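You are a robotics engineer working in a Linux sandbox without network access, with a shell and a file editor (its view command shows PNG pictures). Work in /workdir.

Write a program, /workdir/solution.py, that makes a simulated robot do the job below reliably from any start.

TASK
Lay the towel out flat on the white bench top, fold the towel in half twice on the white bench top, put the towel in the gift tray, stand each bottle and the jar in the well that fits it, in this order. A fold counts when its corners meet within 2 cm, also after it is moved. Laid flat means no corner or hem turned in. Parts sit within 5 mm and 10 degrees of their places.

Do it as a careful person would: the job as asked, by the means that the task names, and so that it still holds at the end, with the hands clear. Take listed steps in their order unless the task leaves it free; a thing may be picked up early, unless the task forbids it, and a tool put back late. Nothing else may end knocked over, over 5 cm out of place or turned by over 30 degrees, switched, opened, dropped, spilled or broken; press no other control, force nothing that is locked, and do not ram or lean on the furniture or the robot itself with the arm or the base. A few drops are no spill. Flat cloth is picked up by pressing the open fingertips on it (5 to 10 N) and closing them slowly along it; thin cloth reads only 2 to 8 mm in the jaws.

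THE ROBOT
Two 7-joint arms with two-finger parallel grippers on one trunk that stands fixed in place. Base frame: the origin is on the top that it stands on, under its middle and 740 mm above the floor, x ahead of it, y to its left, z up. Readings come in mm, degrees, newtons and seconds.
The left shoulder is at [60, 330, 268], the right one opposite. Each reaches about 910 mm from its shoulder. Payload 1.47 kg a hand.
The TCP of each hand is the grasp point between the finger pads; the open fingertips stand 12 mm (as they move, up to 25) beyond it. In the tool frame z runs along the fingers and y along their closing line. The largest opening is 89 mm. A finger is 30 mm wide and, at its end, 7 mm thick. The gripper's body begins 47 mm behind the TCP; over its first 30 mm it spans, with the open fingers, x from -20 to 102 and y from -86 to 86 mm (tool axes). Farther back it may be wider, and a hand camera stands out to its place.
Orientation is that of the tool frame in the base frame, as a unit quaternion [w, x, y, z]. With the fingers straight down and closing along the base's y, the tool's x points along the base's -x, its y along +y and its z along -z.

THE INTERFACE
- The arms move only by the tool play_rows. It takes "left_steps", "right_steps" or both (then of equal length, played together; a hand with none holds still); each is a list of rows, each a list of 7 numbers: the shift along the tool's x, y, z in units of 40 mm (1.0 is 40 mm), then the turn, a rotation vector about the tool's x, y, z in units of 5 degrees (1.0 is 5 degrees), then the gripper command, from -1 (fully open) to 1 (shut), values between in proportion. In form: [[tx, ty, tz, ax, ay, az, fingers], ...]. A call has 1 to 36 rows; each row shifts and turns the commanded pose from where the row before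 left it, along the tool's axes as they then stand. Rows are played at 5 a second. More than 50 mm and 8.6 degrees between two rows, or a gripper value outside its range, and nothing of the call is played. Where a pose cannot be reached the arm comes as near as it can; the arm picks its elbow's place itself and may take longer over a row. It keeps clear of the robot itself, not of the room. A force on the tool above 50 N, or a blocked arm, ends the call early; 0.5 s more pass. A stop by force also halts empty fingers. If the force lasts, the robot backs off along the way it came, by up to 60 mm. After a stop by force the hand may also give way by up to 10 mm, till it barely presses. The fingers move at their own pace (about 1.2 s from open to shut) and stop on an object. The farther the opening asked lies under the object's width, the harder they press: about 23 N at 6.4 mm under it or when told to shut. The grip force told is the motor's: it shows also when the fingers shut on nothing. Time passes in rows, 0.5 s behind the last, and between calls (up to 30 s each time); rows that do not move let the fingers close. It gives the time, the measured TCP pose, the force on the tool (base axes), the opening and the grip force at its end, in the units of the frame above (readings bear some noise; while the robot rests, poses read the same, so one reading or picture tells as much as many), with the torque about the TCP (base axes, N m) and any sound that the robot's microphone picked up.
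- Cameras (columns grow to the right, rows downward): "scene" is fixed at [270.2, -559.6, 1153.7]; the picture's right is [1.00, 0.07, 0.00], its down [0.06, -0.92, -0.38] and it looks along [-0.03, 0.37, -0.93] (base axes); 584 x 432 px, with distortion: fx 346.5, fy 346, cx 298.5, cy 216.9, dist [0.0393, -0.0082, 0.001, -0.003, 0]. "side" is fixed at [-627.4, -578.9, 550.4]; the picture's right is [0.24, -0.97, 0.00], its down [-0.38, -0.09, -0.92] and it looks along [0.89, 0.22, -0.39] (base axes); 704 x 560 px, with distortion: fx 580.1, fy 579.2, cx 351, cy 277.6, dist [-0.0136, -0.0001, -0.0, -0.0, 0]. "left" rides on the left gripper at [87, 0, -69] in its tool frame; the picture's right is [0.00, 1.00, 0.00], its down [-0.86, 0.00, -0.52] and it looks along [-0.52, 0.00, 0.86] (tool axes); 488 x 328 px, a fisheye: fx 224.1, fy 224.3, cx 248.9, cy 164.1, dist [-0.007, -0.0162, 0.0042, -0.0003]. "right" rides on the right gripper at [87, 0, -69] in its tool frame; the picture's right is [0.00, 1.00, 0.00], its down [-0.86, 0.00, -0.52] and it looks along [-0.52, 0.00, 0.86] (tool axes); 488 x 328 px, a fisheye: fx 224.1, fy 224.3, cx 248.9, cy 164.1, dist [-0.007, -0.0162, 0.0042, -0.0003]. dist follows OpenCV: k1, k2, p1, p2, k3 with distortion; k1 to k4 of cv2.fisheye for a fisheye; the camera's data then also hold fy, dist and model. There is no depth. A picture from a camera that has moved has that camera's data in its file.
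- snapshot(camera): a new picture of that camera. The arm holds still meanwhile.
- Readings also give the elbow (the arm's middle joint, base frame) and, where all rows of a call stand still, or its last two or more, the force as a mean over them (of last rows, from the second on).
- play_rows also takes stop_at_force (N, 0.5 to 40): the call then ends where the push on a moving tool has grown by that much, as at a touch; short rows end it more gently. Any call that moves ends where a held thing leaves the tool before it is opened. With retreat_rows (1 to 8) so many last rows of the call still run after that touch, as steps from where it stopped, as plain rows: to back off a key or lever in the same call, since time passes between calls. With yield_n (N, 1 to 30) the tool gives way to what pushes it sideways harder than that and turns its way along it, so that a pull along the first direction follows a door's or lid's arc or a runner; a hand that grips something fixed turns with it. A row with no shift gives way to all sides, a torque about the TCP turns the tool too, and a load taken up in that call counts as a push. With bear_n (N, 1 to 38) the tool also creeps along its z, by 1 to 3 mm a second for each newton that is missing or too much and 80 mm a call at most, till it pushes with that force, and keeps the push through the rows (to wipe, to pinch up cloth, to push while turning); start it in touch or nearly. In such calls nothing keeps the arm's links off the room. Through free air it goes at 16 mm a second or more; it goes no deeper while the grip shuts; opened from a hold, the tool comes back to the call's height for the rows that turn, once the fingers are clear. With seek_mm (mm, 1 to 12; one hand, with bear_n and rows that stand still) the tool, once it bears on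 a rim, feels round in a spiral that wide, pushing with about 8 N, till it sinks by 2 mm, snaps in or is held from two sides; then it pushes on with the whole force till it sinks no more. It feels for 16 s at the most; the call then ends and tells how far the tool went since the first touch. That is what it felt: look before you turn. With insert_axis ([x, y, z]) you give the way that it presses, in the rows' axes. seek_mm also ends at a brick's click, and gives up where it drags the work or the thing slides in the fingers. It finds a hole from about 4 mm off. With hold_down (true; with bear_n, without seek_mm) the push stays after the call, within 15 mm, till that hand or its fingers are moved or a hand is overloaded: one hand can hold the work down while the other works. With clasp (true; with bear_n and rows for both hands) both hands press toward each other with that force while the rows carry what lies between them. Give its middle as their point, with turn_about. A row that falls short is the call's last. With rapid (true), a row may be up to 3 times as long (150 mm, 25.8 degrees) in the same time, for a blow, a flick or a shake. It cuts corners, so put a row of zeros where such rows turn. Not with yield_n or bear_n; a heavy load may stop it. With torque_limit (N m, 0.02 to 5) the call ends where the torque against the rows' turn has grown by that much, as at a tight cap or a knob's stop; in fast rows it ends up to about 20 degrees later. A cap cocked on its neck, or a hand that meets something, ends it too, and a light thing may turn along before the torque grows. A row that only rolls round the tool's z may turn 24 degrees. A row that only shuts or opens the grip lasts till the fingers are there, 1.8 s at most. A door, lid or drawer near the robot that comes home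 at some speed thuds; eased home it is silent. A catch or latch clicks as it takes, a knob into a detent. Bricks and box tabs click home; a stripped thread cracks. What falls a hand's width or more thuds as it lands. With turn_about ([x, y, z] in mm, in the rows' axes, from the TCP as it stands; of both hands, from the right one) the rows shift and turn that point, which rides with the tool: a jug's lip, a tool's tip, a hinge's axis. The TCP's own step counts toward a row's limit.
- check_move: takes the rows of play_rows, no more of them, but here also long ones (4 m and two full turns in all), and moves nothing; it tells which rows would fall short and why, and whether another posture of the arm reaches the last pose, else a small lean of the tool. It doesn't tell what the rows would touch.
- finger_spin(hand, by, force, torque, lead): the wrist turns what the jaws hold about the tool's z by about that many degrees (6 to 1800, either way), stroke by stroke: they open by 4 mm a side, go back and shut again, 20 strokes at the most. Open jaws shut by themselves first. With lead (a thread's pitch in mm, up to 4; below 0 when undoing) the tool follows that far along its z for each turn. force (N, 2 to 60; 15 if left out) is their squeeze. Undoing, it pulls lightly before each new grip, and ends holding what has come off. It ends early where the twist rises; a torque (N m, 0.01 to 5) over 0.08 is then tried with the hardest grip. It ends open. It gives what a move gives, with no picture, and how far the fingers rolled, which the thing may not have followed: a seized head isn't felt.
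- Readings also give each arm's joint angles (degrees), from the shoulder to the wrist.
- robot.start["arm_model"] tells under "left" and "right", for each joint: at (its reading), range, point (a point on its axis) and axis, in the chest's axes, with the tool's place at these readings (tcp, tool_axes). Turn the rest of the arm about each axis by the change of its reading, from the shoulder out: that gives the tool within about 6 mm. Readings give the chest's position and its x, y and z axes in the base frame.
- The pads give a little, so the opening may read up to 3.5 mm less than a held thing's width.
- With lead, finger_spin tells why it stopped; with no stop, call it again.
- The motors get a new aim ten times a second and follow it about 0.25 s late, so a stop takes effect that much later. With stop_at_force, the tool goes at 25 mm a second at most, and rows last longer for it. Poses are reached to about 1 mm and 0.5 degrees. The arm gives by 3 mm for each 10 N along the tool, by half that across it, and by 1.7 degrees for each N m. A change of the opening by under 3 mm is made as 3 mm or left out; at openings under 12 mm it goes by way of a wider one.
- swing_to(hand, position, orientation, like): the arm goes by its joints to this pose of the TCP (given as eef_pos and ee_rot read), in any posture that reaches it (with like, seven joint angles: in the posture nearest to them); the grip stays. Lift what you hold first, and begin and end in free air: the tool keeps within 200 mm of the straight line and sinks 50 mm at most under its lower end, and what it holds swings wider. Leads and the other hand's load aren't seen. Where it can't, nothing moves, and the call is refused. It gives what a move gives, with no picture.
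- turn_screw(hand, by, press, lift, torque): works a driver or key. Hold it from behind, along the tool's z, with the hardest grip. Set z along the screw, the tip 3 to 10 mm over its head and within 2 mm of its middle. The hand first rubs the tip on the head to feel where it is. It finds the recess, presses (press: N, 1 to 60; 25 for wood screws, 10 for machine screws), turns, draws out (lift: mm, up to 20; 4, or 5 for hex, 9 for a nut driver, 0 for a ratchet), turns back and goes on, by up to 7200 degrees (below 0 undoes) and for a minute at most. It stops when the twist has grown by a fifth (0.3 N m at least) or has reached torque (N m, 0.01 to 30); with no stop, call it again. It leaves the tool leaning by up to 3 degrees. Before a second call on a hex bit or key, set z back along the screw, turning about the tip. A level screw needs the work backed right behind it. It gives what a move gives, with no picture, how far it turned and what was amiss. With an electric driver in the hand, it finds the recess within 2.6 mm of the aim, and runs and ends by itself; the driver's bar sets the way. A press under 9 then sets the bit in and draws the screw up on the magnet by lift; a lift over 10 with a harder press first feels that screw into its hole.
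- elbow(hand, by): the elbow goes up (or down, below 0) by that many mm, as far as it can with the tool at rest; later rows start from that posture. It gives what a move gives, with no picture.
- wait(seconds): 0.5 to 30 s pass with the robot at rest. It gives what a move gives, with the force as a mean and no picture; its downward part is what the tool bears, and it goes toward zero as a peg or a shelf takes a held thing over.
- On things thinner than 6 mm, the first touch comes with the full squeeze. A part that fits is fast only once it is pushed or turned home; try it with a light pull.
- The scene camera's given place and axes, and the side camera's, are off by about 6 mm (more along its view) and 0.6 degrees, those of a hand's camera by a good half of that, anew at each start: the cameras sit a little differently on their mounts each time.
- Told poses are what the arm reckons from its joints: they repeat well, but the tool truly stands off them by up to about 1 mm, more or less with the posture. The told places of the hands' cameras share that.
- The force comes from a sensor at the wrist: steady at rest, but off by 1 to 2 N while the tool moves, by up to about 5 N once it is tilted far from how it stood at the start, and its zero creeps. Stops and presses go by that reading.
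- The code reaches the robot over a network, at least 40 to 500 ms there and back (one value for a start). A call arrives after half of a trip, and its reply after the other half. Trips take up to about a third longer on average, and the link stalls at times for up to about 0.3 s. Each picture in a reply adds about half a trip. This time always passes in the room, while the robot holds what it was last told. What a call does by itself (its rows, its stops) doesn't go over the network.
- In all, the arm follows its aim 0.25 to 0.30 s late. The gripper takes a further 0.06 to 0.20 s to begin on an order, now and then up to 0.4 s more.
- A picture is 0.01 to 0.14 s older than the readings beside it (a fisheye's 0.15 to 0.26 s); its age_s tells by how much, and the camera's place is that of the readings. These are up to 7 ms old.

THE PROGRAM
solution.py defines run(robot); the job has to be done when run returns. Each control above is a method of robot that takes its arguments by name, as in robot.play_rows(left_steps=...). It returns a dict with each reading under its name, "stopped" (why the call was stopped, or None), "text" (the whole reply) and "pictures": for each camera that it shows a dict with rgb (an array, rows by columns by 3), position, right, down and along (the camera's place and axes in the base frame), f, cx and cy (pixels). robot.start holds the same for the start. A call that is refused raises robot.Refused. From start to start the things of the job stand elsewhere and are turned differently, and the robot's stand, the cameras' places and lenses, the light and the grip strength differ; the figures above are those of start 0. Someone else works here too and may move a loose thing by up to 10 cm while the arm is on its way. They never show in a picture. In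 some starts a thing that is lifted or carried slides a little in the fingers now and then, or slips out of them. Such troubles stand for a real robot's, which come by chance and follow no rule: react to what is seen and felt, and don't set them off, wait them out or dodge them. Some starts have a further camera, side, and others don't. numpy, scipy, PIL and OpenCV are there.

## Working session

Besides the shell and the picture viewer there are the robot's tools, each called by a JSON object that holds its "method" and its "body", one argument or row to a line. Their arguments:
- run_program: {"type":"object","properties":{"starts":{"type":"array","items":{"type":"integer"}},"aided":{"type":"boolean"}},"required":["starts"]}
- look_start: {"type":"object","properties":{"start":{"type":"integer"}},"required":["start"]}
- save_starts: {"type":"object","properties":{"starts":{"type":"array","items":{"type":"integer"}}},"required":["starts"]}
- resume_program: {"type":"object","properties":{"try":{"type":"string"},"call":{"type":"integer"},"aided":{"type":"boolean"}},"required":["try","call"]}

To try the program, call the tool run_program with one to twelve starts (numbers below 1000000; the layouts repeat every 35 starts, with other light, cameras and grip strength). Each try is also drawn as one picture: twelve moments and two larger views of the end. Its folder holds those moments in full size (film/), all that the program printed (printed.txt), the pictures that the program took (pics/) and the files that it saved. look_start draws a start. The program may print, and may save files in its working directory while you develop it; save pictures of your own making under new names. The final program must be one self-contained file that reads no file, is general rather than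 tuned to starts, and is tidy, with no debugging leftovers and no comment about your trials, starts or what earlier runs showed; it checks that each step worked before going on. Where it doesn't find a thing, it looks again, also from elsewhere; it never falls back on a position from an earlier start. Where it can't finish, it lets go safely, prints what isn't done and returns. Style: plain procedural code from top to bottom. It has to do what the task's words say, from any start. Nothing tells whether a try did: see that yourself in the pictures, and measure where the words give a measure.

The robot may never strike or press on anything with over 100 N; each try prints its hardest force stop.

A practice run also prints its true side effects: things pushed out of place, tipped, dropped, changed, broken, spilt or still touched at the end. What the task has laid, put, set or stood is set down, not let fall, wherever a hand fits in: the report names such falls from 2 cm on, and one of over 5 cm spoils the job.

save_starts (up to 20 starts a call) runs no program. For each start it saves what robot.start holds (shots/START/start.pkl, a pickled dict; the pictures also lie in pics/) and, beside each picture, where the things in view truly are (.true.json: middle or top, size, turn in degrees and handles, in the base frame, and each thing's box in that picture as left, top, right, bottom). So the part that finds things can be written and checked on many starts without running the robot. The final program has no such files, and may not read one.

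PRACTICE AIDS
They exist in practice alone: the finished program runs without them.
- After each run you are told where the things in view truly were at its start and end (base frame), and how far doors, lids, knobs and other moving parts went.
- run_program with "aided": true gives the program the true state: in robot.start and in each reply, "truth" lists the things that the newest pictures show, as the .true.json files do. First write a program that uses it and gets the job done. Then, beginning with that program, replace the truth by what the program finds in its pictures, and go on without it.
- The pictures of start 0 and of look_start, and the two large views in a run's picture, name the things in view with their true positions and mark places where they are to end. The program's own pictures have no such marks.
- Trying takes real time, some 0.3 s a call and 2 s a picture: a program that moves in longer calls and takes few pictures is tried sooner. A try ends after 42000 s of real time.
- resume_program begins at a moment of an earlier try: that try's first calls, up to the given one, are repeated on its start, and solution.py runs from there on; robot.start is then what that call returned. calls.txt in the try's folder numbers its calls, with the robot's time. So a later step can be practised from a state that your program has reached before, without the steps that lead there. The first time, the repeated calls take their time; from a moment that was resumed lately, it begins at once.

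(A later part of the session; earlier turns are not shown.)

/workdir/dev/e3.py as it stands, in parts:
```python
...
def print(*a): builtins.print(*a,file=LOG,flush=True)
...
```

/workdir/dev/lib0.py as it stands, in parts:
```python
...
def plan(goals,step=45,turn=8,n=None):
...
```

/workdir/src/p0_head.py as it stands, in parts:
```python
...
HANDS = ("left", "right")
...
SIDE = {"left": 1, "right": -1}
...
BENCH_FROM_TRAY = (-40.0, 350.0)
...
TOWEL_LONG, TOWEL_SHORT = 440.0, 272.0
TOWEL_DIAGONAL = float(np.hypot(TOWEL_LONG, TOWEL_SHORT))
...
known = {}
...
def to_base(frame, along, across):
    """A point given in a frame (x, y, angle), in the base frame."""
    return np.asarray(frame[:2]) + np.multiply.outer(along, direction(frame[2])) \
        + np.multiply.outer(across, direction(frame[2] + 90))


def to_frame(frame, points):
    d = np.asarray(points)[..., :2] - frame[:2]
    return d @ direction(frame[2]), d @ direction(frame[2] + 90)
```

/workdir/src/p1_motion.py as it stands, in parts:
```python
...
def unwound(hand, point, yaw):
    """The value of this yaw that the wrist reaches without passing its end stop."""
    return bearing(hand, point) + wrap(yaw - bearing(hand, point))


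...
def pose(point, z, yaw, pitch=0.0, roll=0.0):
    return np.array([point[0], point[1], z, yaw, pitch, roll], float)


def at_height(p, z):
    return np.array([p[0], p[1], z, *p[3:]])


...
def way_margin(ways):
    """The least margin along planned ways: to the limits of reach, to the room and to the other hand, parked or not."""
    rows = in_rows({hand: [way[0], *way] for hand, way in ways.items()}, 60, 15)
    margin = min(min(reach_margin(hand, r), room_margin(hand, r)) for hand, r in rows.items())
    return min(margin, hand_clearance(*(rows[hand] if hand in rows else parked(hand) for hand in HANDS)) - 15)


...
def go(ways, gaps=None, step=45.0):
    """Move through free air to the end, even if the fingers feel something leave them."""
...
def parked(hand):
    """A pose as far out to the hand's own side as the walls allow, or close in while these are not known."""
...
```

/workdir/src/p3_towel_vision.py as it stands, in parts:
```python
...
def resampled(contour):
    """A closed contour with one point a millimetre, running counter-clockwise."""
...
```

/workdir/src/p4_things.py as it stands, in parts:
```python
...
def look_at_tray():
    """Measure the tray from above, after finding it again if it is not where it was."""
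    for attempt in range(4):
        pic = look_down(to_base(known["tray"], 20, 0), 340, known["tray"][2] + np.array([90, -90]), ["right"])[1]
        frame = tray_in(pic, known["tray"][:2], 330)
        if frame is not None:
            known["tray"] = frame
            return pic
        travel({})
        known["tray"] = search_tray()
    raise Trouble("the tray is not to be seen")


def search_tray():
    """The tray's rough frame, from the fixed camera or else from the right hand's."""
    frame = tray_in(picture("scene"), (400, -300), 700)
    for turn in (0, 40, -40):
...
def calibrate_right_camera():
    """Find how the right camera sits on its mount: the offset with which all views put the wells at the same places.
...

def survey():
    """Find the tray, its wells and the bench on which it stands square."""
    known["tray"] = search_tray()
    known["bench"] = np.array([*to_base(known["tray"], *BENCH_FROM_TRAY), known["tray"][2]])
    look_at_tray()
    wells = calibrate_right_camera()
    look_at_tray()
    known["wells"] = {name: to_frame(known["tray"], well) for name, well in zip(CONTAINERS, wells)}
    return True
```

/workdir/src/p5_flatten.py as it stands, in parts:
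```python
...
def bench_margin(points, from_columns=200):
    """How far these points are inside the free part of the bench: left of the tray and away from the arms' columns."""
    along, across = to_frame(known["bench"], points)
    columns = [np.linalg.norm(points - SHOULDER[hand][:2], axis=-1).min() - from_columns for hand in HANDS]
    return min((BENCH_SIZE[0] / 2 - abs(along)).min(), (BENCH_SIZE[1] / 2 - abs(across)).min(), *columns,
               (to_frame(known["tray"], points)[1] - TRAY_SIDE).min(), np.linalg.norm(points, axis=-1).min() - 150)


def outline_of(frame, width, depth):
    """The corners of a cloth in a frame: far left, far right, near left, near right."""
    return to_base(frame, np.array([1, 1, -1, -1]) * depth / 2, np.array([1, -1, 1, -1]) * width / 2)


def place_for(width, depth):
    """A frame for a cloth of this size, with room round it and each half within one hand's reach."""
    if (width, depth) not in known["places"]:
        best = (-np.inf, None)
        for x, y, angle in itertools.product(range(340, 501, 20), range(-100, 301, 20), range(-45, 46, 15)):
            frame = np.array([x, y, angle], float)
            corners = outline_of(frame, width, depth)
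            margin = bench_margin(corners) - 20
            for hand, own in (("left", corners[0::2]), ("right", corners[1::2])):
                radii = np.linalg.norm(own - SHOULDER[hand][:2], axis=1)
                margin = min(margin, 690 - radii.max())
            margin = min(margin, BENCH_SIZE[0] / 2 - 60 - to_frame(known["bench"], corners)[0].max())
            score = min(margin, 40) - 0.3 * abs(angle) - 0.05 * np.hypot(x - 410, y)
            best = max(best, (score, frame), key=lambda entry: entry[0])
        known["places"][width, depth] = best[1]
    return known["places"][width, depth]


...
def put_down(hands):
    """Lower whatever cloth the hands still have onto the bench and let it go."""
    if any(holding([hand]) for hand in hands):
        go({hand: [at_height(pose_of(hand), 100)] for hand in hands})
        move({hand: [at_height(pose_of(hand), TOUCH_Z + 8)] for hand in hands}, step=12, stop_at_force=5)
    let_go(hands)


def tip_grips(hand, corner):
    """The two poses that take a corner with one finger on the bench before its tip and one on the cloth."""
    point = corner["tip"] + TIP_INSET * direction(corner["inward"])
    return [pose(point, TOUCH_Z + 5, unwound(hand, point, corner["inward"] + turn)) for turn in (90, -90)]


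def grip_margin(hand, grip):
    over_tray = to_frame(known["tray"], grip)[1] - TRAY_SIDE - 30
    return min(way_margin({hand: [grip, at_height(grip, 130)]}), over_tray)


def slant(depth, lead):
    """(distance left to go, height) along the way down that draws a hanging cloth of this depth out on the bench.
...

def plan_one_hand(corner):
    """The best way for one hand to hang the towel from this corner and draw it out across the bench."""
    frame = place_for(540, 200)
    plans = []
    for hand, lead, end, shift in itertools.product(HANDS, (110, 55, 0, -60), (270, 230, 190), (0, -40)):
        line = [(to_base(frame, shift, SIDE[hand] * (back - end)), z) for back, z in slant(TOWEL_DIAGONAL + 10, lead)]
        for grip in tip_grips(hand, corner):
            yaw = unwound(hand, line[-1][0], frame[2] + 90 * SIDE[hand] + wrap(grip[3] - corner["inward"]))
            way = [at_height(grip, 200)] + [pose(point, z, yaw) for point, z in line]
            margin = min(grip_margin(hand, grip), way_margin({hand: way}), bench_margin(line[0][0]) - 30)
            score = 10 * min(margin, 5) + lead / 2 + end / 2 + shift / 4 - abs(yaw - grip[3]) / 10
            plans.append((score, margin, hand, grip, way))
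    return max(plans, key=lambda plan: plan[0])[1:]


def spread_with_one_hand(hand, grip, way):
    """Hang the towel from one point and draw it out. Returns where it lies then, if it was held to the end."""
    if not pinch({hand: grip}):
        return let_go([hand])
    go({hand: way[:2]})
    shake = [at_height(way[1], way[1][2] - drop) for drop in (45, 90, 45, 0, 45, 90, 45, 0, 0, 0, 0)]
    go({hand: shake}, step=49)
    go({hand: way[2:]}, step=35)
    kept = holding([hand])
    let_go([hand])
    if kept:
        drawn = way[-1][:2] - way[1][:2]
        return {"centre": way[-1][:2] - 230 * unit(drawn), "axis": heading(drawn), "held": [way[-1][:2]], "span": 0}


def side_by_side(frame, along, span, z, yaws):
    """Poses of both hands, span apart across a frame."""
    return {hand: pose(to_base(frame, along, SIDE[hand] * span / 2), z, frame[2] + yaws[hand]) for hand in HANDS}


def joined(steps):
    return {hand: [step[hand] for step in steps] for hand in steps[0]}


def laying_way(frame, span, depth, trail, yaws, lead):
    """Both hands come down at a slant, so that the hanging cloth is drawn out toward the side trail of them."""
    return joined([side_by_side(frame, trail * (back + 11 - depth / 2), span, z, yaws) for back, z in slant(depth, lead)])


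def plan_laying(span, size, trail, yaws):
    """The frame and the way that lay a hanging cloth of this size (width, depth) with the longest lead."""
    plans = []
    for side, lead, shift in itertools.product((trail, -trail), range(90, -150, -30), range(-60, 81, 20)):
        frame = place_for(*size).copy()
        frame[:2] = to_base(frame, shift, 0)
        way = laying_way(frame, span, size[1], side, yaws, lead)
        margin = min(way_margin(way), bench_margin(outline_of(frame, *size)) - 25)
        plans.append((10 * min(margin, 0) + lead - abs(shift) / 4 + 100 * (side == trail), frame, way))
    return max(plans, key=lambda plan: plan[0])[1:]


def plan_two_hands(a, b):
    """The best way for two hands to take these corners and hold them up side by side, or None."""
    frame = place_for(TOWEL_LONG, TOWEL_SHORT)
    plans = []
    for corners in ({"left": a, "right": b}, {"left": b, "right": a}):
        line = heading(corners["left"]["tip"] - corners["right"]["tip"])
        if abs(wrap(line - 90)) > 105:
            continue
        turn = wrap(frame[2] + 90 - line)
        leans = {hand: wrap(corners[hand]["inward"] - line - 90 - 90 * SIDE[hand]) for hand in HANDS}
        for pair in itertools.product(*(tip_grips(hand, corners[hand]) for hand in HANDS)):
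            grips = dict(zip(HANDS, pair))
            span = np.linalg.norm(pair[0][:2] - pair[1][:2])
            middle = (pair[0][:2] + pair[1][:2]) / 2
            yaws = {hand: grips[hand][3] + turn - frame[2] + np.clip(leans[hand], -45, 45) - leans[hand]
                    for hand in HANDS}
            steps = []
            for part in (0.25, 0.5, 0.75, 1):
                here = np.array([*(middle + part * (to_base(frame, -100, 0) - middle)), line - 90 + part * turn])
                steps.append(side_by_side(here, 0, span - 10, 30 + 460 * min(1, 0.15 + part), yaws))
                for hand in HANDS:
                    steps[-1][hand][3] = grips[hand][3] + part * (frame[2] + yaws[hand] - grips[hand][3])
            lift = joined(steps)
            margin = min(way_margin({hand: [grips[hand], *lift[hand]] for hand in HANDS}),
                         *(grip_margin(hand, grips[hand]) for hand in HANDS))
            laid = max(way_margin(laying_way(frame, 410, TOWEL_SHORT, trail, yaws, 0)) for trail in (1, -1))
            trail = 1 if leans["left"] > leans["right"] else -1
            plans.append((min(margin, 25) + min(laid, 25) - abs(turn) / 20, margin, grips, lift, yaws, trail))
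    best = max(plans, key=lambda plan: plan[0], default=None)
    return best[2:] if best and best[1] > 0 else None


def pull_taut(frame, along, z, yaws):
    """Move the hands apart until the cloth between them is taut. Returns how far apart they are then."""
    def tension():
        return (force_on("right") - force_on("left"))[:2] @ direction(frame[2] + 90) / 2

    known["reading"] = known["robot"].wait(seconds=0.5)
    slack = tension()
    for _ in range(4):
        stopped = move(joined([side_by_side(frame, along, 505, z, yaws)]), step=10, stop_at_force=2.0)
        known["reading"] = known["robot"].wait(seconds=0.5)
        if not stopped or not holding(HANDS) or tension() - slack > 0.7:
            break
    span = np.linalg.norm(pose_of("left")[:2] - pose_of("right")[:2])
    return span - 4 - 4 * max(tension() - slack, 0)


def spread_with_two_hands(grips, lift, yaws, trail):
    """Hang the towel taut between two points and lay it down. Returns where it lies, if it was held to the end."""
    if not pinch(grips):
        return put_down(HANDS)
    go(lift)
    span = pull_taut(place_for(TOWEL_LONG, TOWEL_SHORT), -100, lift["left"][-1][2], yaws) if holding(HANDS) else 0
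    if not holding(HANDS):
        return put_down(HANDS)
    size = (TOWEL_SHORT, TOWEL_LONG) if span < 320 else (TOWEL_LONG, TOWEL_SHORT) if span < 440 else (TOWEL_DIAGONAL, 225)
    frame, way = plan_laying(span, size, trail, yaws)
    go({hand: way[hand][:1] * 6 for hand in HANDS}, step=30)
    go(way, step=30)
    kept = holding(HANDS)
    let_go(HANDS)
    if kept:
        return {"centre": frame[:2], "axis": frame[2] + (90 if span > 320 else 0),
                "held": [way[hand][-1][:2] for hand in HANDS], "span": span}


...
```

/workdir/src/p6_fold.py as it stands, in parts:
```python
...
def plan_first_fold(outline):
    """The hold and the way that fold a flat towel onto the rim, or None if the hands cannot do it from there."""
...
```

View /workdir/shots/34/pics/000_scene.png

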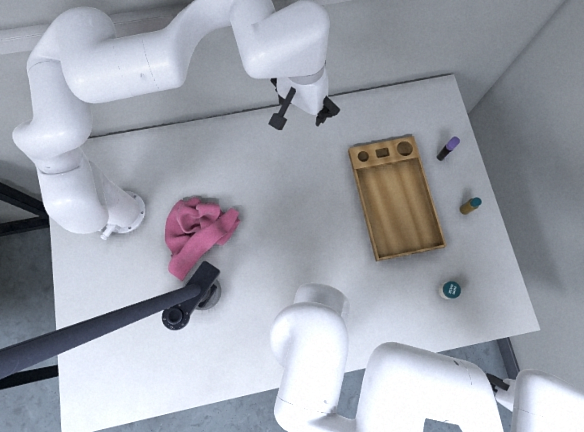

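```bash
cd /workdir; python3 - <<'E'
import re
s=open('src/p5_flatten.py').read()
old=s[s.index('def plan_one_hand(corner):'):s.index('def spread_with_one_hand')]
new='''def drawing_way(hand, turn):
    """The worth of the best way down for a hand that draws the hanging towel out, its yaw turned so from the cloth."""
    if (hand, turn) not in known["places"]:
        plans, usual = [], place_for(540, 200)
        for slew, shift, end in itertools.product((0, -20, 20, -40), (0, -40, -80), (310, 270, 230, 190)):
            frame = np.array([*to_base(usual, shift, SIDE[hand] * (270 - end)), usual[2] + slew])
            for lead in (110, 55, 0, -60) if bench_margin(outline_of(frame, 540, 120)) > 0 else ():
                line = [(to_base(frame, 0, SIDE[hand] * (back - 270)), z) for back, z in slant(TOWEL_DIAGONAL + 10, lead)]
                way = [pose(point, z, unwound(hand, line[-1][0], frame[2] + 90 * SIDE[hand] + turn)) for point, z in line]
                margin = min(way_margin({hand: way}), bench_margin(line[0][0]) - 30)
                plans.append((10 * min(margin, 5) + lead / 2 - abs(end - 270) / 2 + shift / 4 - abs(slew), way))
                if margin > 5:
                    break
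        known["places"][hand, turn] = max(plans, key=lambda plan: plan[0])
    return known["places"][hand, turn]


def plan_one_hand(corner):
    """The best way for one hand to hang the towel from this corner and draw it out across the bench."""
    plans = []
    for hand in HANDS:
        for grip, turn in zip(tip_grips(hand, corner), (90, -90)):
            worth, down = drawing_way(hand, turn)
            way = [at_height(grip, 200), *down]
            margin = min(grip_margin(hand, grip), way_margin({hand: way}), bench_margin(down[0][:2]) - 30)
            plans.append((10 * min(margin, 5) + worth - abs(down[0][3] - grip[3]) / 10, margin, hand, grip, way))
    return max(plans, key=lambda plan: plan[0])[1:]


'''
s=s.replace(old,new)
open('src/p5_flatten.py','w').write(s)
E
cat > tools/sweep1.py <<'E'
import glob,time,sys,numpy as np
exec('\n'.join(open(f).read() for f in sorted(glob.glob('src/p*.py'))))
np.set_printoptions(suppress=True,precision=0,linewidth=200)
TR=[(360,-600,0),(360,-400,0),(360,-300,0),(360,-250,0),(360,-200,0),(360,-150,0),(310,-550,0),(260,-500,0),(607,-382,45),(537,-311,45),(540,-305,43),(535,-315,47)]
for tray in TR:
    known.clear(); known.update(places={},tray=np.array(tray,float)); known['bench']=np.array([*to_base(tray,-40,350),tray[2]])
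    t0=time.time(); frame=place_for(540,200); f=place_for(TOWEL_LONG,TOWEL_SHORT)
    print(tray,'frame',frame,'flat',f,'park',parked('left')[[0,1,3]],parked('right')[[0,1,3]],'%.1fs'%(time.time()-t0))
    for hand in HANDS:
        out=[]
        for turn in (90,-90):
            w,way=drawing_way(hand,turn); out.append('w%.0f m%.0f %s->%s'%(w,min(way_margin({hand:way}),bench_margin(way[0][:2])-30),way[0][:2],way[-1][:2]))
        print('  ',hand[0],*out,'%.1fs'%(time.time()-t0))
    for span,size in ((245,(TOWEL_SHORT,TOWEL_LONG)),(410,(TOWEL_LONG,TOWEL_SHORT)),(480,(TOWEL_DIAGONAL,225))):
        out=[]
        for trail in (1,-1):
            best=None
            for yl,yr in itertools.product((45,-135) if trail==1 else (-45,135),(-45,135) if trail==1 else (45,-135)):
                yaws={'left':yl,'right':yr}
                fr,way=plan_laying(span,size,trail,yaws); m=min(way_margin(way),bench_margin(outline_of(fr,*size))-25)
                a,b=to_frame(fr,way['left'][0])[0],to_frame(fr,way['left'][-1])[0]
                mt=way_margin(joined([side_by_side(f,-100,s,490,yaws) for s in (span-30,span+20)]))
                out.append('%d/%d:m%.0f,l%.0f%s,t%.0f'%(yl,yr,m,abs(a-b)-size[1]-10,'' if np.sign(a-b)==trail else 'X',mt))
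        print('    ',span,place_for(*size),*out)
E
python3 tools/sweep1.py
```

```text
(360, -600, 0) frame [420.   0.   0.] flat [440.   0.   0.] park [265. 535.   0.] [ 265. -535.    0.] 0.2s
   l w38 m14 [310. 343.]->[ 512. -214.] w78 m21 [420. 322.]->[ 420. -270.] 0.3s
   r w105 m21 [ 420. -377.]->[420. 270.] w38 m14 [ 310. -343.]->[512. 214.] 0.5s
     245 [420.   0.   0.] 45/-45:m3,l90X,t61 45/135:m3,l0X,t61 -135/-45:m3,l0X,t61 -135/135:m4,l30X,t11 -45/45:m3,l60,t11 -45/-135:m-24,l-120,t-16 135/45:m-24,l-120,t-16 135/-135:m-17,l-120,t-16
     410 [440.   0.   0.] 45/-45:m7,l60,t105 45/135:m7,l60,t105 -135/-45:m7,l60,t105 -135/135:m3,l90,t105 -45/45:m43,l90,t105 -45/-135:m0,l90,t19 135/45:m0,l90,t19 135/-135:m0,l90,t19
     480 [440.   0.   0.] 45/-45:m2,l90,t105 45/135:m2,l90,t105 -135/-45:m2,l90,t105 -135/135:m7,l90,t105 -45/45:m41,l90,t105 -45/-135:m10,l90,t37 135/45:m10,l90,t37 135/-135:m10,l90,t37
(360, -400, 0) frame [420.  40.   0.] flat [440.   0.   0.] park [265. 535.   0.] [ 265. -535.    0.] 0.2s
   l w58 m14 [310. 343.]->[ 512. -214.] w105 m25 [420. 417.]->[ 420. -230.] 0.4s
   r w40 m5 [ 380. -227.]->[380. 310.] w40 m5 [ 380. -227.]->[380. 310.] 0.5s
     245 [420.   0.   0.] 45/-45:m3,l90X,t61 45/135:m3,l0X,t61 -135/-45:m3,l0X,t61 -135/135:m4,l30X,t11 -45/45:m3,l60,t11 -45/-135:m-24,l-120,t-16 135/45:m-24,l-120,t-16 135/-135:m-17,l-120,t-16
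     410 [440.   0.   0.] 45/-45:m7,l60,t105 45/135:m7,l60,t105 -135/-45:m7,l60,t105 -135/135:m3,l90,t105 -45/45:m43,l90,t105 -45/-135:m0,l90,t19 135/45:m0,l90,t19 135/-135:m0,l90,t19
     480 [440.  40.   0.] 45/-45:m2,l90,t105 45/135:m2,l90,t105 -135/-45:m2,l90,t105 -135/135:m7,l90,t105 -45/45:m24,l90,t105 -45/-135:m6,l90,t37 135/45:m8,l90,t37 135/-135:m6,l90,t37
(360, -300, 0) frame [420. 140.   0.] flat [460. 100.   0.] park [265. 535.   0.] [ 265. -535.    0.] 0.2s
   l w10 m10 [329. 351.]->[ 512. -154.] w105 m7 [420. 517.]->[ 420. -130.] 0.4s
   r w-370 m-33 [ 340. -167.]->[340. 370.] w-370 m-33 [ 340. -167.]->[340. 370.] 0.6s
     245 [420.   0.   0.] 45/-45:m3,l90X,t51 45/135:m3,l0X,t51 -135/-45:m3,l0X,t51 -135/135:m4,l30X,t11 -45/45:m3,l60,t11 -45/-135:m-24,l-120,t-42 135/45:m-24,l-120,t32 135/-135:m-17,l-120,t-42
     410 [460. 100.   0.] 45/-45:m-1,l30,t84 45/135:m-1,l30,t84 -135/-45:m-1,l30,t84 -135/135:m-1,l60,t84 -45/45:m15,l90,t84 -45/-135:m-1,l-60,t-17 135/45:m9,l90,t76 135/-135:m4,l-60,t-17
     480 [440. 140.   0.] 45/-45:m2,l90,t95 45/135:m2,l90,t95 -135/-45:m2,l90,t88 -135/135:m7,l90,t88 -45/45:m13,l90,t95 -45/-135:m1,l-30,t-4 135/45:m13,l90,t95 135/-135:m1,l-30,t-4
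(360, -250, 0) frame [400. 200.   0.] flat [460. 140.   0.] park [265. 535.   0.] [ 265. -535.    0.] 0.2s
   l w-20 m8 [329. 355.]->[492. -94.] w95 m16 [360. 577.]->[360. -70.] 0.4s
   r w-642 m-63 [ 510. -143.]->[308. 414.] w-642 m-63 [ 510. -143.]->[308. 414.] 0.5s
     245 [420.  20.   0.] 45/-45:m-4,l90X,t32 45/135:m-6,l30X,t32 -135/-45:m-4,l60X,t32 -135/135:m1,l30X,t11 -45/45:m-4,l60,t11 -45/-135:m-25,l-120,t-52 135/45:m-15,l-120,t32 135/-135:m-19,l-120,t-52
     410 [460. 140.   0.] 45/-45:m1,l30,t69 45/135:m1,l30,t69 -135/-45:m1,l30,t69 -135/135:m1,l60,t69 -45/45:m9,l90,t69 -45/-135:m-4,l-120,t-30 135/45:m9,l90,t69 135/-135:m-3,l-90,t-30
     480 [420. 180.   0.] 45/-45:m2,l90,t82 45/135:m2,l90,t82 -135/-45:m2,l90,t65 -135/135:m7,l90,t65 -45/45:m8,l90,t82 -45/-135:m-4,l-90,t-19 135/45:m8,l90,t82 135/-135:m-4,l-90,t-19
(360, -200, 0) frame [400. 240.   0.] flat [440. 200.   0.] park [265. 535.   0.] [ 265. -535.    0.] 0.2s
   l w-236 m-17 [329. 395.]->[492. -54.] w85 m17 [320. 617.]->[320. -30.] 0.4s
   r w-995 m-101 [ 529. -155.]->[308. 454.] w-995 m-101 [ 529. -155.]->[308. 454.] 0.6s
     245 [440.  60.   0.] 45/-45:m-24,l90X,t8 45/135:m-26,l60X,t8 -135/-45:m-24,l90X,t8 -135/135:m-19,l60X,t8 -45/45:m-24,l90,t8 -45/-135:m-39,l-120,t-70 135/45:m-24,l-30,t8 135/-135:m-32,l-120,t-70
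     410 [440. 200.   0.] 45/-45:m-2,l60,t51 45/135:m-2,l60,t51 -135/-45:m-2,l60,t48 -135/135:m-2,l60,t48 -45/45:m16,l90,t51 -45/-135:m-20,l-90,t-53 135/45:m16,l90,t51 135/-135:m-17,l-120,t-53
     480 [400. 240.   0.] 45/-45:m2,l90,t67 45/135:m2,l90,t67 -135/-45:m2,l90,t29 -135/135:m2,l90,t29 -45/45:m33,l90,t67 -45/-135:m-25,l-90,t-43 135/45:m33,l90,t67 135/-135:m-25,l-90,t-43
(360, -150, 0) frame [400. 300.   0.] flat [440. 240.   0.] park [265. 535.   0.] [ 304. -419.   20.] 0.2s
   l w-576 m-51 [329. 455.]->[492.   6.] w85 m17 [271. 655.]->[492.  46.] 0.4s
   r w-1475 m-148 [489. -95.]->[268. 514.] w-1475 m-148 [489. -95.]->[268. 514.] 0.6s
     245 [460. 100.   0.] 45/-45:m-39,l90X,t-15 45/135:m-42,l90X,t-15 -135/-45:m-39,l90X,t-15 -135/135:m-22,l60X,t-15 -45/45:m-39,l90,t-15 -45/-135:m-44,l-120,t-77 135/45:m-42,l30,t-15 135/-135:m-39,l-120,t-77
     410 [440. 240.   0.] 45/-45:m0,l60,t31 45/135:m0,l60,t31 -135/-45:m0,l60,t27 -135/135:m0,l60,t27 -45/45:m19,l90,t31 -45/-135:m-26,l-120,t-62 135/45:m19,l90,t31 135/-135:m-26,l-120,t-62
     480 [400. 280.   0.] 45/-45:m15,l90,t49 45/135:m15,l90,t49 -135/-45:m-1,l30,t10 -135/135:m-1,l30,t10 -45/45:m44,l90,t49 -45/-135:m-35,l-90,t-54 135/45:m44,l90,t49 135/-135:m-35,l-90,t-54
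(310, -550, 0) frame [420.   0.   0.] flat [440.   0.   0.] park [265. 535.   0.] [ 265. -535.    0.] 0.2s
   l w38 m14 [310. 343.]->[ 512. -214.] w105 m21 [420. 377.]->[ 420. -270.] 0.3s
   r w105 m21 [ 420. -377.]->[420. 270.] w38 m14 [ 310. -343.]->[512. 214.] 0.5s
     245 [380.   0.   0.] 45/-45:m-2,l-90,t61 45/135:m-2,l-90,t61 -135/-45:m-2,l-90,t61 -135/135:m-2,l-90,t11 -45/45:m-15,l90,t11 -45/-135:m-34,l-120,t-16 135/45:m-34,l-120,t-16 135/-135:m-29,l-120,t-16
     410 [440.   0.   0.] 45/-45:m7,l0,t105 45/135:m7,l0,t105 -135/-45:m7,l0,t105 -135/135:m7,l30,t105 -45/45:m10,l90,t105 -45/-135:m0,l30,t19 135/45:m0,l30,t19 135/-135:m0,l30,t19
     480 [440.   0.   0.] 45/-45:m12,l30,t105 45/135:m12,l30,t105 -135/-45:m12,l30,t105 -135/135:m7,l60,t105 -45/45:m34,l90,t105 -45/-135:m10,l90,t37 135/45:m10,l90,t37 135/-135:m10,l90,t37
(260, -500, 0) frame [420.   0.   0.] flat [400.   0.   0.] park [265. 535.   0.] [ 265. -535.    0.] 0.2s
   l w38 m14 [310. 343.]->[ 512. -214.] w105 m21 [420. 377.]->[ 420. -270.] 0.3s
   r w78 m21 [ 420. -322.]->[420. 270.] w38 m14 [ 310. -343.]->[512. 214.] 0.5s
     245 [340.   0.   0.] 45/-45:m-7,l-90,t61 45/135:m-7,l-90,t61 -135/-45:m-7,l-90,t61 -135/135:m-7,l-90,t11 -45/45:m-24,l90,t11 -45/-135:m-49,l-120,t-29 135/45:m-49,l-120,t-29 135/-135:m-40,l-120,t-29
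     410 [400.   0.   0.] 45/-45:m-1,l90X,t105 45/135:m-1,l90X,t105 -135/-45:m-1,l90X,t105 -135/135:m5,l90X,t105 -45/45:m0,l90,t105 -45/-135:m0,l-30,t8 135/45:m0,l-30,t8 135/-135:m4,l0,t8
     480 [420.   0.   0.] 45/-45:m4,l90X,t101 45/135:m4,l90X,t101 -135/-45:m4,l90X,t101 -135/135:m13,l0,t101 -45/45:m4,l90,t105 -45/-135:m1,l60,t28 135/45:m1,l60,t28 135/-135:m1,l60,t28
(607, -382, 45) frame [420.   0.  45.] flat [400. -40.  30.] park [268. 233. -75.] [ 265. -535.    0.] 0.2s
   l w-5 m5 [307. 293.]->[ 359. -297.] w-30 m26 [312. 238.]->[ 359. -297.] 0.3s
   r w-30 m25 [ 415. -351.]->[368. 184.] w-133 m-5 [ 410. -235.]->[368. 241.] 0.4s
     245 [400.  40. -45.] 45/-45:m-11,l60X,t61 45/135:m-11,l60X,t61 -135/-45:m0,l-0X,t61 -135/135:m0,l-0X,t11 -45/45:m9,l60,t11 -45/-135:m-199,l-120,t61 135/45:m-11,l90,t-167 135/-135:m-199,l-120,t-167
     410 [400. -40.  30.] 45/-45:m9,l-60,t87 45/135:m9,l-60,t34 -135/-45:m-2,l0,t81 -135/135:m-2,l0,t34 -45/45:m11,l30,t93 -45/-135:m11,l30,t93 135/45:m-94,l-120,t-166 135/-135:m-94,l-120,t-166
     480 [420.   0.  45.] 45/-45:m13,l-30,t84 45/135:m1,l-30,t20 -135/-45:m13,l-30,t68 -135/135:m-3,l0,t20 -45/45:m4,l60,t87 -45/-135:m4,l60,t87 135/45:m-133,l-90,t-165 135/-135:m-133,l-90,t-165
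(537, -311, 45) frame [340. -20.   0.] flat [400.  40.  45.] park [275. 330. -75.] [ 265. -535.    0.] 0.2s
   l w50 m13 [340. 247.]->[ 340. -290.] w50 m10 [340. 247.]->[ 340. -290.] 0.2s
   r w50 m8 [ 340. -287.]->[340. 250.] w20 m24 [ 340. -227.]->[340. 250.] 0.3s
     245 [400.  40. -45.] 45/-45:m-8,l-0X,t61 45/135:m-8,l-0X,t53 -135/-45:m-3,l-30X,t61 -135/135:m-3,l-30X,t11 -45/45:m-2,l30,t11 -45/-135:m-199,l-120,t61 135/45:m-8,l30,t-206 135/-135:m-199,l-120,t-206
     410 [400.  40.  45.] 45/-45:m-2,l-60,t48 45/135:m-2,l-60,t22 -135/-45:m-2,l-60,t48 -135/135:m-3,l-30,t22 -45/45:m-11,l30,t48 -45/-135:m-11,l30,t48 135/45:m-127,l-120,t-218 135/-135:m-127,l-120,t-218
     480 [360.  20.  45.] 45/-45:m-27,l30,t26 45/135:m-27,l30,t10 -135/-45:m-27,l30,t38 -135/135:m-27,l60,t10 -45/45:m-27,l30,t38 -45/-135:m-27,l30,t38 135/45:m-146,l-90,t-226 135/-135:m-146,l-90,t-226
(540, -305, 43) frame [340.   0.   0.] flat [400. -60. -45.] park [275. 330. -75.] [ 265. -535.    0.] 0.2s
   l w20 m35 [340. 207.]->[ 340. -270.] w50 m19 [340. 267.]->[ 340. -270.] 0.2s
   r w50 m11 [ 340. -267.]->[340. 270.] w20 m11 [ 340. -207.]->[340. 270.] 0.3s
     245 [400. -60.  45.] 45/-45:m-15,l30X,t59 45/135:m-4,l-60X,t59 -135/-45:m-14,l-30X,t59 -135/135:m3,l-90X,t11 -45/45:m-10,l0,t11 -45/-135:m-6,l0,t-200 135/45:m-204,l-120,t59 135/-135:m-204,l-120,t-200
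     410 [400. -60. -45.] 45/-45:m-10,l-30,t-13 45/135:m-10,l-30,t-13 -135/-45:m3,l-60,t15 -135/135:m3,l-60,t15 -45/45:m3,l30,t13 -45/-135:m-114,l-120,t-210 135/45:m-6,l30,t-8 135/-135:m-114,l-120,t-210
     480 [360.  20.  45.] 45/-45:m-29,l60,t-48 45/135:m-29,l60,t-48 -135/-45:m-29,l60,t-20 -135/135:m-29,l60,t-20 -45/45:m-29,l30,t-22 -45/-135:m-29,l30,t-218 135/45:m-146,l-90,t-43 135/-135:m-146,l-90,t-218
(535, -315, 47) frame [340. -20.   0.] flat [380. -60. -45.] park [268. 233. -75.] [ 265. -535.    0.] 0.2s
   l w50 m11 [340. 247.]->[ 340. -290.] w20 m33 [340. 187.]->[ 340. -290.] 0.2s
   r w-303 m-33 [ 340. -342.]->[340. 250.] w-331 m-33 [ 340. -287.]->[340. 250.] 0.3s
     245 [380. -60.  45.] 45/-45:m-21,l0X,t51 45/135:m-21,l-120,t51 -135/-45:m-18,l-30X,t61 -135/135:m-4,l-60X,t11 -45/45:m-21,l0,t11 -45/-135:m-21,l0,t-209 135/45:m-211,l-120,t47 135/-135:m-211,l-120,t-209
     410 [380. -60. -45.] 45/-45:m-23,l0,t-31 45/135:m-23,l0,t-31 -135/-45:m-4,l-30,t-10 -135/135:m-4,l-30,t-10 -45/45:m-6,l30,t-8 -45/-135:m-121,l-120,t-224 135/45:m-30,l90,t-36 135/-135:m-121,l-120,t-224
     480 [360.  20.  45.] 45/-45:m-34,l30,t-66 45/135:m-34,l30,t-66 -135/-45:m-33,l30,t-45 -135/135:m-36,l60,t-45 -45/45:m-35,l60,t-43 -45/-135:m-35,l60,t-234 135/45:m-146,l-90,t-71 135/-135:m-146,l-90,t-234
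```

```bash
cd /workdir; python3 - <<'E'
s=open('src/p5_flatten.py').read()
old=s[s.index('def plan_laying('):s.index('def plan_two_hands')]
new='''def plan_laying(start, span, size, trail, yaws):
    """The frame and the way that lay a cloth of this size (width, depth), which hangs across the frame start."""
    plans, usual = [], place_for(*size)
    angles = {usual[2], start[2], (usual[2] + start[2]) / 2}
    for side, angle, shift, aside in itertools.product((trail, -trail), angles, range(-60, 81, 20), (0, -40, 40)):
        frame = np.array([*to_base(usual, shift, aside), angle])
        worth = 10 * min(bench_margin(outline_of(frame, *size)) - 25, 0) - np.hypot(shift, aside) / 4 + 100 * (side == trail)
        for lead in range(90, -150, -30):
            if worth + lead > max((plan[0] for plan in plans), default=-np.inf):
                way = laying_way(frame, span, size[1], side, yaws, lead)
                plans.append((worth + lead + 40 * min(way_margin(way), 0), frame, way))
    _, frame, way = max(plans, key=lambda plan: plan[0])
    top = (way["left"][0] + way["right"][0]) / 2
    over = joined([side_by_side(step, 0, span, top[2], yaws) for step in np.linspace(start, [*top[:2], frame[2]], 5)[1:]])
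    return frame, over, way


'''
s=s.replace(old,new)
s=s.replace('''    frame, way = plan_laying(span, size, trail, yaws)
    go({hand: way[hand][:1] * 6 for hand in HANDS}, step=30)
''','''    frame, over, way = plan_laying(aloft(), span, size, trail, yaws)
    if min(way_margin(over), way_margin(way)) < -10:
        return put_down(HANDS)
    go({hand: over[hand] + way[hand][:1] * 5 for hand in HANDS}, step=30)
''')
s=s.replace('''def plan_two_hands(a, b):
    """The best way for two hands to take these corners and hold them up side by side, or None."""
    frame = place_for(TOWEL_LONG, TOWEL_SHORT)
    plans = []
''','''def aloft():
    """The frame across which two hands hold the towel up to pull it taut."""
    frame = place_for(TOWEL_LONG, TOWEL_SHORT)
    return np.array([*to_base(frame, -100, 0), frame[2]])


def plan_two_hands(a, b):
    """The best way for two hands to take these corners and hold them up side by side, or None."""
    frame, plans = place_for(TOWEL_LONG, TOWEL_SHORT), []
''')
s=s.replace("here = np.array([*(middle + part * (to_base(frame, -100, 0) - middle)), line - 90 + part * turn])","here = np.array([*(middle + part * (aloft()[:2] - middle)), line - 90 + part * turn])")
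s=s.replace('''            lift = joined(steps)
            margin = min(way_margin({hand: [grips[hand], *lift[hand]] for hand in HANDS}),
                         *(grip_margin(hand, grips[hand]) for hand in HANDS))
            laid = max(way_margin(laying_way(frame, 410, TOWEL_SHORT, trail, yaws, 0)) for trail in (1, -1))
''','''            lift, taut = joined(steps), side_by_side(aloft(), 0, 420, 490, yaws)
            laid = max(way_margin(laying_way(frame, 410, TOWEL_SHORT, trail, yaws, 0)) for trail in (1, -1))
            margin = min(way_margin({hand: [grips[hand], *lift[hand], taut[hand]] for hand in HANDS}), laid + 60,
                         *(grip_margin(hand, grips[hand]) for hand in HANDS))
''')
s=s.replace("def pull_taut(frame, along, z, yaws):","def pull_taut(frame, z, yaws):").replace("side_by_side(frame, along, 505, z, yaws)","side_by_side(frame, 0, 505, z, yaws)")
s=s.replace('pull_taut(place_for(TOWEL_LONG, TOWEL_SHORT), -100, lift["left"][-1][2], yaws)','pull_taut(aloft(), lift["left"][-1][2], yaws)')
s=s.replace("score = min(margin, 40) - 0.3 * abs(angle) - 0.05 * np.hypot(x - 410, y)","score = min(margin, 40) - 0.3 * abs(angle - known[\"bench\"][2]) - 0.05 * np.hypot(x - 410, y)")
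open('src/p5_flatten.py','w').write(s)
s=open('src/p4_things.py').read()
s=s.replace('''    known["tray"] = search_tray()
    known["bench"] = np.array([*to_base(known["tray"], *BENCH_FROM_TRAY), known["tray"][2]])
    look_at_tray()
    wells = calibrate_right_camera()
    look_at_tray()
''','''    known["tray"] = search_tray()
    note_bench()
    look_at_tray()
    wells = calibrate_right_camera()
    look_at_tray()
    note_bench()
''').replace('''def survey():''','''def note_bench():
    known["bench"] = np.array([*to_base(known["tray"], *BENCH_FROM_TRAY), known["tray"][2]])
    known["places"].clear()


def survey():''')
open('src/p4_things.py','w').write(s)
s=open('tools/sweep1.py').read()
s=s.replace("fr,way=plan_laying(span,size,trail,yaws); m=min(way_margin(way),bench_margin(outline_of(fr,*size))-25)","t0=time.time(); fr,over,way=plan_laying(aloft(),span,size,trail,yaws); m=min(way_margin(way),way_margin(over)); bm=bench_margin(outline_of(fr,*size))-25")
s=s.replace("'%d/%d:m%.0f,l%.0f%s,t%.0f'%(yl,yr,m,","'%d/%d:m%.0f,b%.0f,a%.0f,l%.0f%s,t%.0f'%(yl,yr,m,bm,fr[2],").replace("place_for(*size),*out)","place_for(*size),*out,'%.1fs'%(time.time()-t0))")
open('tools/sweep1.py','w').write(s)
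E
python3 tools/sweep1.py | grep -vE '^   [lr] ' | tail -32
```

```text
(360, -200, 0) frame [400. 240.   0.] flat [440. 200.   0.] park [265. 535.   0.] [ 265. -535.    0.] 0.2s
     245 [440.  60.   0.] 45/-45:m11,b-44,a0,l60X,t8 45/135:m5,b-44,a0,l-90,t8 -135/-45:m-4,b-31,a0,l60X,t8 -135/135:m1,b-16,a0,l30X,t8 -45/45:m13,b-44,a0,l30,t8 -45/-135:m-60,b-44,a0,l-120,t-70 135/45:m-4,b-31,a0,l-120,t8 135/-135:m-58,b-44,a0,l-120,t-70 0.5s
     410 [440. 200.   0.] 45/-45:m2,b0,a0,l60,t51 45/135:m2,b0,a0,l60,t51 -135/-45:m2,b0,a0,l60,t48 -135/135:m7,b5,a0,l60,t48 -45/45:m16,b52,a0,l90,t51 -45/-135:m-37,b12,a0,l-120,t-53 135/45:m16,b52,a0,l90,t51 135/-135:m-36,b12,a0,l-120,t-53 0.4s
     480 [400. 240.   0.] 45/-45:m2,b54,a0,l90,t67 45/135:m2,b54,a0,l90,t67 -135/-45:m2,b54,a0,l90,t29 -135/135:m2,b54,a0,l90,t29 -45/45:m33,b54,a0,l90,t67 -45/-135:m-32,b14,a0,l-90,t-43 135/45:m33,b54,a0,l90,t67 135/-135:m-32,b14,a0,l-90,t-43 0.3s
(360, -150, 0) frame [400. 300.   0.] flat [440. 240.   0.] park [265. 535.   0.] [ 304. -419.   20.] 0.2s
     245 [460. 100.   0.] 45/-45:m1,b-54,a0,l30X,t-15 45/135:m16,b-54,a0,l-30X,t-15 -135/-45:m1,b-54,a0,l30X,t-15 -135/135:m1,b-39,a0,l0X,t-15 -45/45:m16,b-54,a0,l0,t-15 -45/-135:m-69,b-22,a0,l-120,t-77 135/45:m-4,b-56,a0,l-60,t-15 135/-135:m-67,b-14,a0,l-120,t-77 0.4s
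     410 [440. 240.   0.] 45/-45:m2,b0,a0,l60,t31 45/135:m2,b0,a0,l60,t31 -135/-45:m2,b0,a0,l60,t27 -135/135:m2,b0,a0,l60,t27 -45/45:m19,b42,a0,l90,t31 -45/-135:m-48,b2,a0,l-90,t-62 135/45:m19,b42,a0,l90,t31 135/-135:m-46,b2,a0,l-120,t-62 0.3s
     480 [400. 280.   0.] 45/-45:m15,b44,a0,l90,t49 45/135:m15,b44,a0,l90,t49 -135/-45:m2,b4,a0,l90,t10 -135/135:m2,b4,a0,l90,t10 -45/45:m49,b44,a0,l90,t49 -45/-135:m-43,b4,a0,l-90,t-54 135/45:m49,b44,a0,l90,t49 135/-135:m-43,b4,a0,l-90,t-54 0.3s
(310, -550, 0) frame [420.   0.   0.] flat [440.   0.   0.] park [265. 535.   0.] [ 265. -535.    0.] 0.2s
     245 [380.   0.   0.] 45/-45:m17,b3,a0,l-120,t61 45/135:m17,b3,a0,l-120,t61 -135/-45:m17,b3,a0,l-120,t61 -135/135:m17,b3,a0,l-120,t11 -45/45:m0,b-15,a0,l30,t11 -45/-135:m-21,b-41,a0,l-120,t-16 135/45:m-21,b-41,a0,l-120,t-16 135/-135:m-29,b5,a0,l-120,t-16 0.4s
     410 [440.   0.   0.] 45/-45:m18,b7,a0,l0,t105 45/135:m18,b7,a0,l0,t105 -135/-45:m18,b7,a0,l0,t105 -135/135:m13,b7,a0,l30,t105 -45/45:m10,b43,a0,l90,t105 -45/-135:m0,b43,a0,l30,t19 135/45:m0,b43,a0,l30,t19 135/-135:m0,b43,a0,l30,t19 0.0s
     480 [440.   0.   0.] 45/-45:m12,b13,a0,l30,t105 45/135:m12,b13,a0,l30,t105 -135/-45:m12,b13,a0,l30,t105 -135/135:m7,b13,a0,l60,t105 -45/45:m34,b52,a0,l90,t105 -45/-135:m10,b71,a0,l90,t37 135/45:m10,b71,a0,l90,t37 135/-135:m10,b71,a0,l90,t37 0.0s
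(260, -500, 0) frame [420.   0.   0.] flat [400.   0.   0.] park [265. 535.   0.] [ 265. -535.    0.] 0.2s
     245 [340.   0.   0.] 45/-45:m24,b-7,a0,l-120,t61 45/135:m22,b-7,a0,l-120,t61 -135/-45:m22,b-7,a0,l-120,t61 -135/135:m10,b-7,a0,l-90,t11 -45/45:m24,b-7,a0,l-120X,t11 -45/-135:m-49,b-15,a0,l-120,t-29 135/45:m-49,b-15,a0,l-120,t-29 135/-135:m-40,b-7,a0,l-120,t-29 0.4s
     410 [400.   0.   0.] 45/-45:m-1,b7,a0,l90X,t105 45/135:m-1,b7,a0,l90X,t105 -135/-45:m-1,b7,a0,l90X,t105 -135/135:m5,b25,a0,l90X,t105 -45/45:m0,b7,a0,l90,t105 -45/-135:m0,b7,a0,l-30,t8 135/45:m0,b7,a0,l-30,t8 135/-135:m4,b25,a0,l0,t8 0.0s
     480 [420.   0.   0.] 45/-45:m4,b33,a0,l90X,t101 45/135:m4,b33,a0,l90X,t101 -135/-45:m4,b33,a0,l90X,t101 -135/135:m17,b13,a0,l0,t101 -45/45:m4,b33,a0,l90,t105 -45/-135:m1,b33,a0,l60,t28 135/45:m1,b33,a0,l60,t28 135/-135:m1,b33,a0,l60,t28 0.0s
(607, -382, 45) frame [420.   0.  45.] flat [440. -40.  45.] park [268. 233. -75.] [ 265. -535.    0.] 0.2s
     245 [380. -60.  45.] 45/-45:m9,b-21,a45,l-90X,t56 45/135:m1,b-21,a45,l-90X,t16 -135/-45:m9,b-21,a45,l-60X,t56 -135/135:m7,b-4,a45,l-90X,t11 -45/45:m9,b-21,a45,l-30,t11 -45/-135:m9,b-21,a45,l-30,t56 135/45:m-209,b-32,a45,l-120,t-210 135/-135:m-209,b-32,a45,l-120,t-210 0.4s
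     410 [440. -40.  45.] 45/-45:m0,b12,a45,l60X,t35 45/135:m4,b10,a45,l-60,t-11 -135/-45:m1,b12,a45,l60X,t35 -135/135:m4,b10,a45,l-60,t-11 -45/45:m7,b12,a45,l90,t35 -45/-135:m7,b12,a45,l90,t35 135/45:m-202,b-5,a45,l-120,t-220 135/-135:m-202,b-5,a45,l-120,t-220 0.3s
     480 [420.   0.  45.] 45/-45:m24,b13,a45,l-30,t21 45/135:m-3,b15,a45,l-30,t-21 -135/-45:m24,b13,a45,l-30,t21 -135/135:m-3,b15,a45,l-30,t-21 -45/45:m4,b15,a45,l60,t21 -45/-135:m4,b15,a45,l60,t21 135/45:m-205,b5,a45,l-90,t-226 135/-135:m-205,b5,a45,l-90,t-226 0.3s
(537, -311, 45) frame [360.  20.  45.] flat [400.  40.  45.] park [275. 330. -75.] [ 265. -535.    0.] 0.2s
     245 [380. -60.  45.] 45/-45:m9,b-21,a45,l-90X,t61 45/135:m1,b-21,a45,l-90X,t53 -135/-45:m9,b-21,a45,l-60X,t61 -135/135:m7,b-4,a45,l-90X,t11 -45/45:m10,b-21,a45,l-30,t11 -45/-135:m10,b-21,a45,l-30,t61 135/45:m-208,b-31,a45,l-120,t-206 135/-135:m-208,b-31,a45,l-120,t-206 0.4s
     410 [400.  40.  45.] 45/-45:m17,b-2,a45,l-60,t48 45/135:m17,b-2,a45,l-60,t22 -135/-45:m17,b-2,a45,l-60,t48 -135/135:m21,b-2,a45,l-60,t22 -45/45:m9,b-16,a45,l0,t48 -45/-135:m9,b-16,a45,l0,t48 135/45:m-192,b-38,a45,l-120,t-218 135/-135:m-192,b-38,a45,l-120,t-218 0.3s
     480 [360.  20.  45.] 45/-45:m3,b-27,a45,l0,t26 45/135:m3,b-27,a45,l0,t10 -135/-45:m3,b-27,a45,l0,t38 -135/135:m3,b-27,a45,l30,t10 -45/45:m10,b-27,a45,l0,t38 -45/-135:m10,b-27,a45,l0,t38 135/45:m-206,b-48,a45,l-90,t-226 135/-135:m-206,b-48,a45,l-90,t-226 0.3s
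(540, -305, 43) frame [360.  20.  45.] flat [400.  60.  45.] park [275. 330. -75.] [ 265. -535.    0.] 0.2s
     245 [400. -60.  45.] 45/-45:m6,b-15,a45,l-60X,t59 45/135:m-2,b3,a45,l-90X,t59 -135/-45:m6,b-15,a45,l-60X,t59 -135/135:m4,b3,a45,l-90X,t11 -45/45:m10,b-15,a45,l-30,t11 -45/-135:m14,b-15,a45,l-30,t59 135/45:m-201,b-36,a45,l-120,t-200 135/-135:m-201,b-36,a45,l-120,t-200 0.4s
     410 [400.  60.  45.] 45/-45:m13,b3,a45,l-60,t43 45/135:m14,b3,a45,l-60,t29 -135/-45:m13,b3,a45,l-60,t43 -135/135:m14,b3,a45,l-60,t29 -45/45:m9,b-5,a45,l0,t43 -45/-135:m-1,b3,a45,l30,t43 135/45:m-183,b-54,a45,l-120,t-210 135/-135:m-183,b-54,a45,l-120,t-210 0.4s
     480 [360.  20.  45.] 45/-45:m2,b-29,a45,l30,t12 45/135:m3,b-29,a45,l30,t12 -135/-45:m2,b-29,a45,l30,t34 -135/135:m3,b-29,a45,l30,t17 -45/45:m10,b-29,a45,l0,t34 -45/-135:m10,b-29,a45,l0,t34 135/45:m-198,b-48,a45,l-90,t-218 135/-135:m-198,b-48,a45,l-90,t-218 0.5s
(535, -315, 47) frame [360.  20.  45.] flat [380.  40.  45.] park [268. 233. -75.] [ 265. -535.    0.] 0.2s
     245 [380. -60.  45.] 45/-45:m2,b-38,a45,l-90X,t55 45/135:m4,b-36,a45,l-120X,t55 -135/-45:m2,b-21,a45,l-60X,t61 -135/135:m-3,b-4,a45,l-60X,t11 -45/45:m9,b-36,a45,l-30,t11 -45/-135:m9,b-36,a45,l-30,t61 135/45:m-212,b-49,a45,l-120,t-215 135/-135:m-212,b-49,a45,l-120,t-215 0.4s
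     410 [380.  40.  45.] 45/-45:m15,b3,a45,l-90,t39 45/135:m15,b3,a45,l-90,t24 -135/-45:m4,b3,a45,l-60,t57 -135/135:m13,b3,a45,l-60,t24 -45/45:m20,b3,a45,l-90X,t59 -45/-135:m20,b3,a45,l-90X,t59 135/45:m-205,b-50,a45,l-120,t-231 135/-135:m-205,b-50,a45,l-120,t-231 0.4s
     480 [360.  20.  45.] 45/-45:m3,b-33,a45,l-30,t13 45/135:m3,b-33,a45,l-30,t12 -135/-45:m3,b-33,a45,l0,t42 -135/135:m3,b-33,a45,l0,t12 -45/45:m9,b-34,a45,l0,t44 -45/-135:m9,b-34,a45,l0,t44 135/45:m-216,b-48,a45,l-90,t-241 135/-135:m-216,b-48,a45,l-90,t-241 0.3s
```

```bash
cd /workdir; cat > /tmp/s2.py <<'E'
import glob,time,sys,numpy as np
exec('\n'.join(open(f).read() for f in sorted(glob.glob('src/p*.py'))))
np.set_printoptions(suppress=True,precision=0,linewidth=200)
for tray in [(537,-311,45),(607,-382,45),(260,-500,0),(310,-550,0)]:
    known.clear(); known.update(places={},tray=np.array(tray,float)); known['bench']=np.array([*to_base(tray,-40,350),tray[2]])
    print(tray,place_for(440.,272.))
    for trail,yaws in ((1,(45,-45)),(1,(-135,135)),(-1,(-45,45))):
        yaws=dict(zip(HANDS,yaws)); out=[]
        for angle in (range(-45,61,15) if tray[2] else (0,)):
            best=None
            for x,y in itertools.product(range(300,481,20),range(-100,121,20)):
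                fr=np.array([x,y,angle],float); b=bench_margin(outline_of(fr,440,272))
                if b<-15: continue
                for lead in range(90,-61,-15):
                    if best and (lead,b)<best[:2]: break
                    if way_margin(laying_way(fr,410,272,trail,yaws,lead))>0: best=(lead,b,x,y); break
            if best:
                o=resampled(outline_of(np.array([*best[2:],angle],float),440,272)[[0,1,3,2]])
                out.append('a%d:l%d,b%.0f,(%d,%d)%s'%(angle,*best,'' if plan_first_fold(o) else 'NOFOLD'))
        print('  ',trail,*out)
E
python3 /tmp/s2.py
```

```text
(537, -311, 45) [400.  40.  45.]
   1 a-45:l-15,b11,(360,-60)NOFOLD a30:l-15,b-8,(300,0) a45:l-15,b1,(380,20)
   1 a-45:l0,b-3,(360,-40)NOFOLD a30:l15,b-5,(340,-20) a45:l0,b-3,(360,40)
   -1 a-45:l75,b-7,(420,-100) a-30:l-15,b-10,(320,-20) a15:l30,b-13,(320,-20) a30:l15,b1,(360,20) a45:l15,b8,(400,20)
(607, -382, 45) [440. -40.  45.]
   1 a-45:l-15,b11,(360,-60)NOFOLD a15:l-15,b6,(340,-100) a30:l0,b4,(380,-100) a45:l15,b4,(400,-100)
   1 a-45:l0,b-3,(360,-40)NOFOLD a0:l-30,b-8,(400,-100) a15:l45,b6,(340,-100) a30:l45,b4,(380,-100) a45:l0,b-3,(360,40)
   -1 a-45:l90,b13,(440,-100) a-30:l-15,b-10,(320,-20) a15:l60,b-1,(400,-80) a30:l75,b-4,(440,-60) a45:l90,b37,(440,-40) a60:l90,b-6,(400,-20)
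(260, -500, 0) [400.   0.   0.]
   1 a0:l0,b-3,(360,0)
   1 a0:l30,b-3,(360,0)
   -1 a0:l90,b32,(400,0)
(310, -550, 0) [440.   0.   0.]
   1 a0:l45,b-3,(360,0)
   1 a0:l75,b-3,(360,0)
   -1 a0:l90,b68,(440,0)
```

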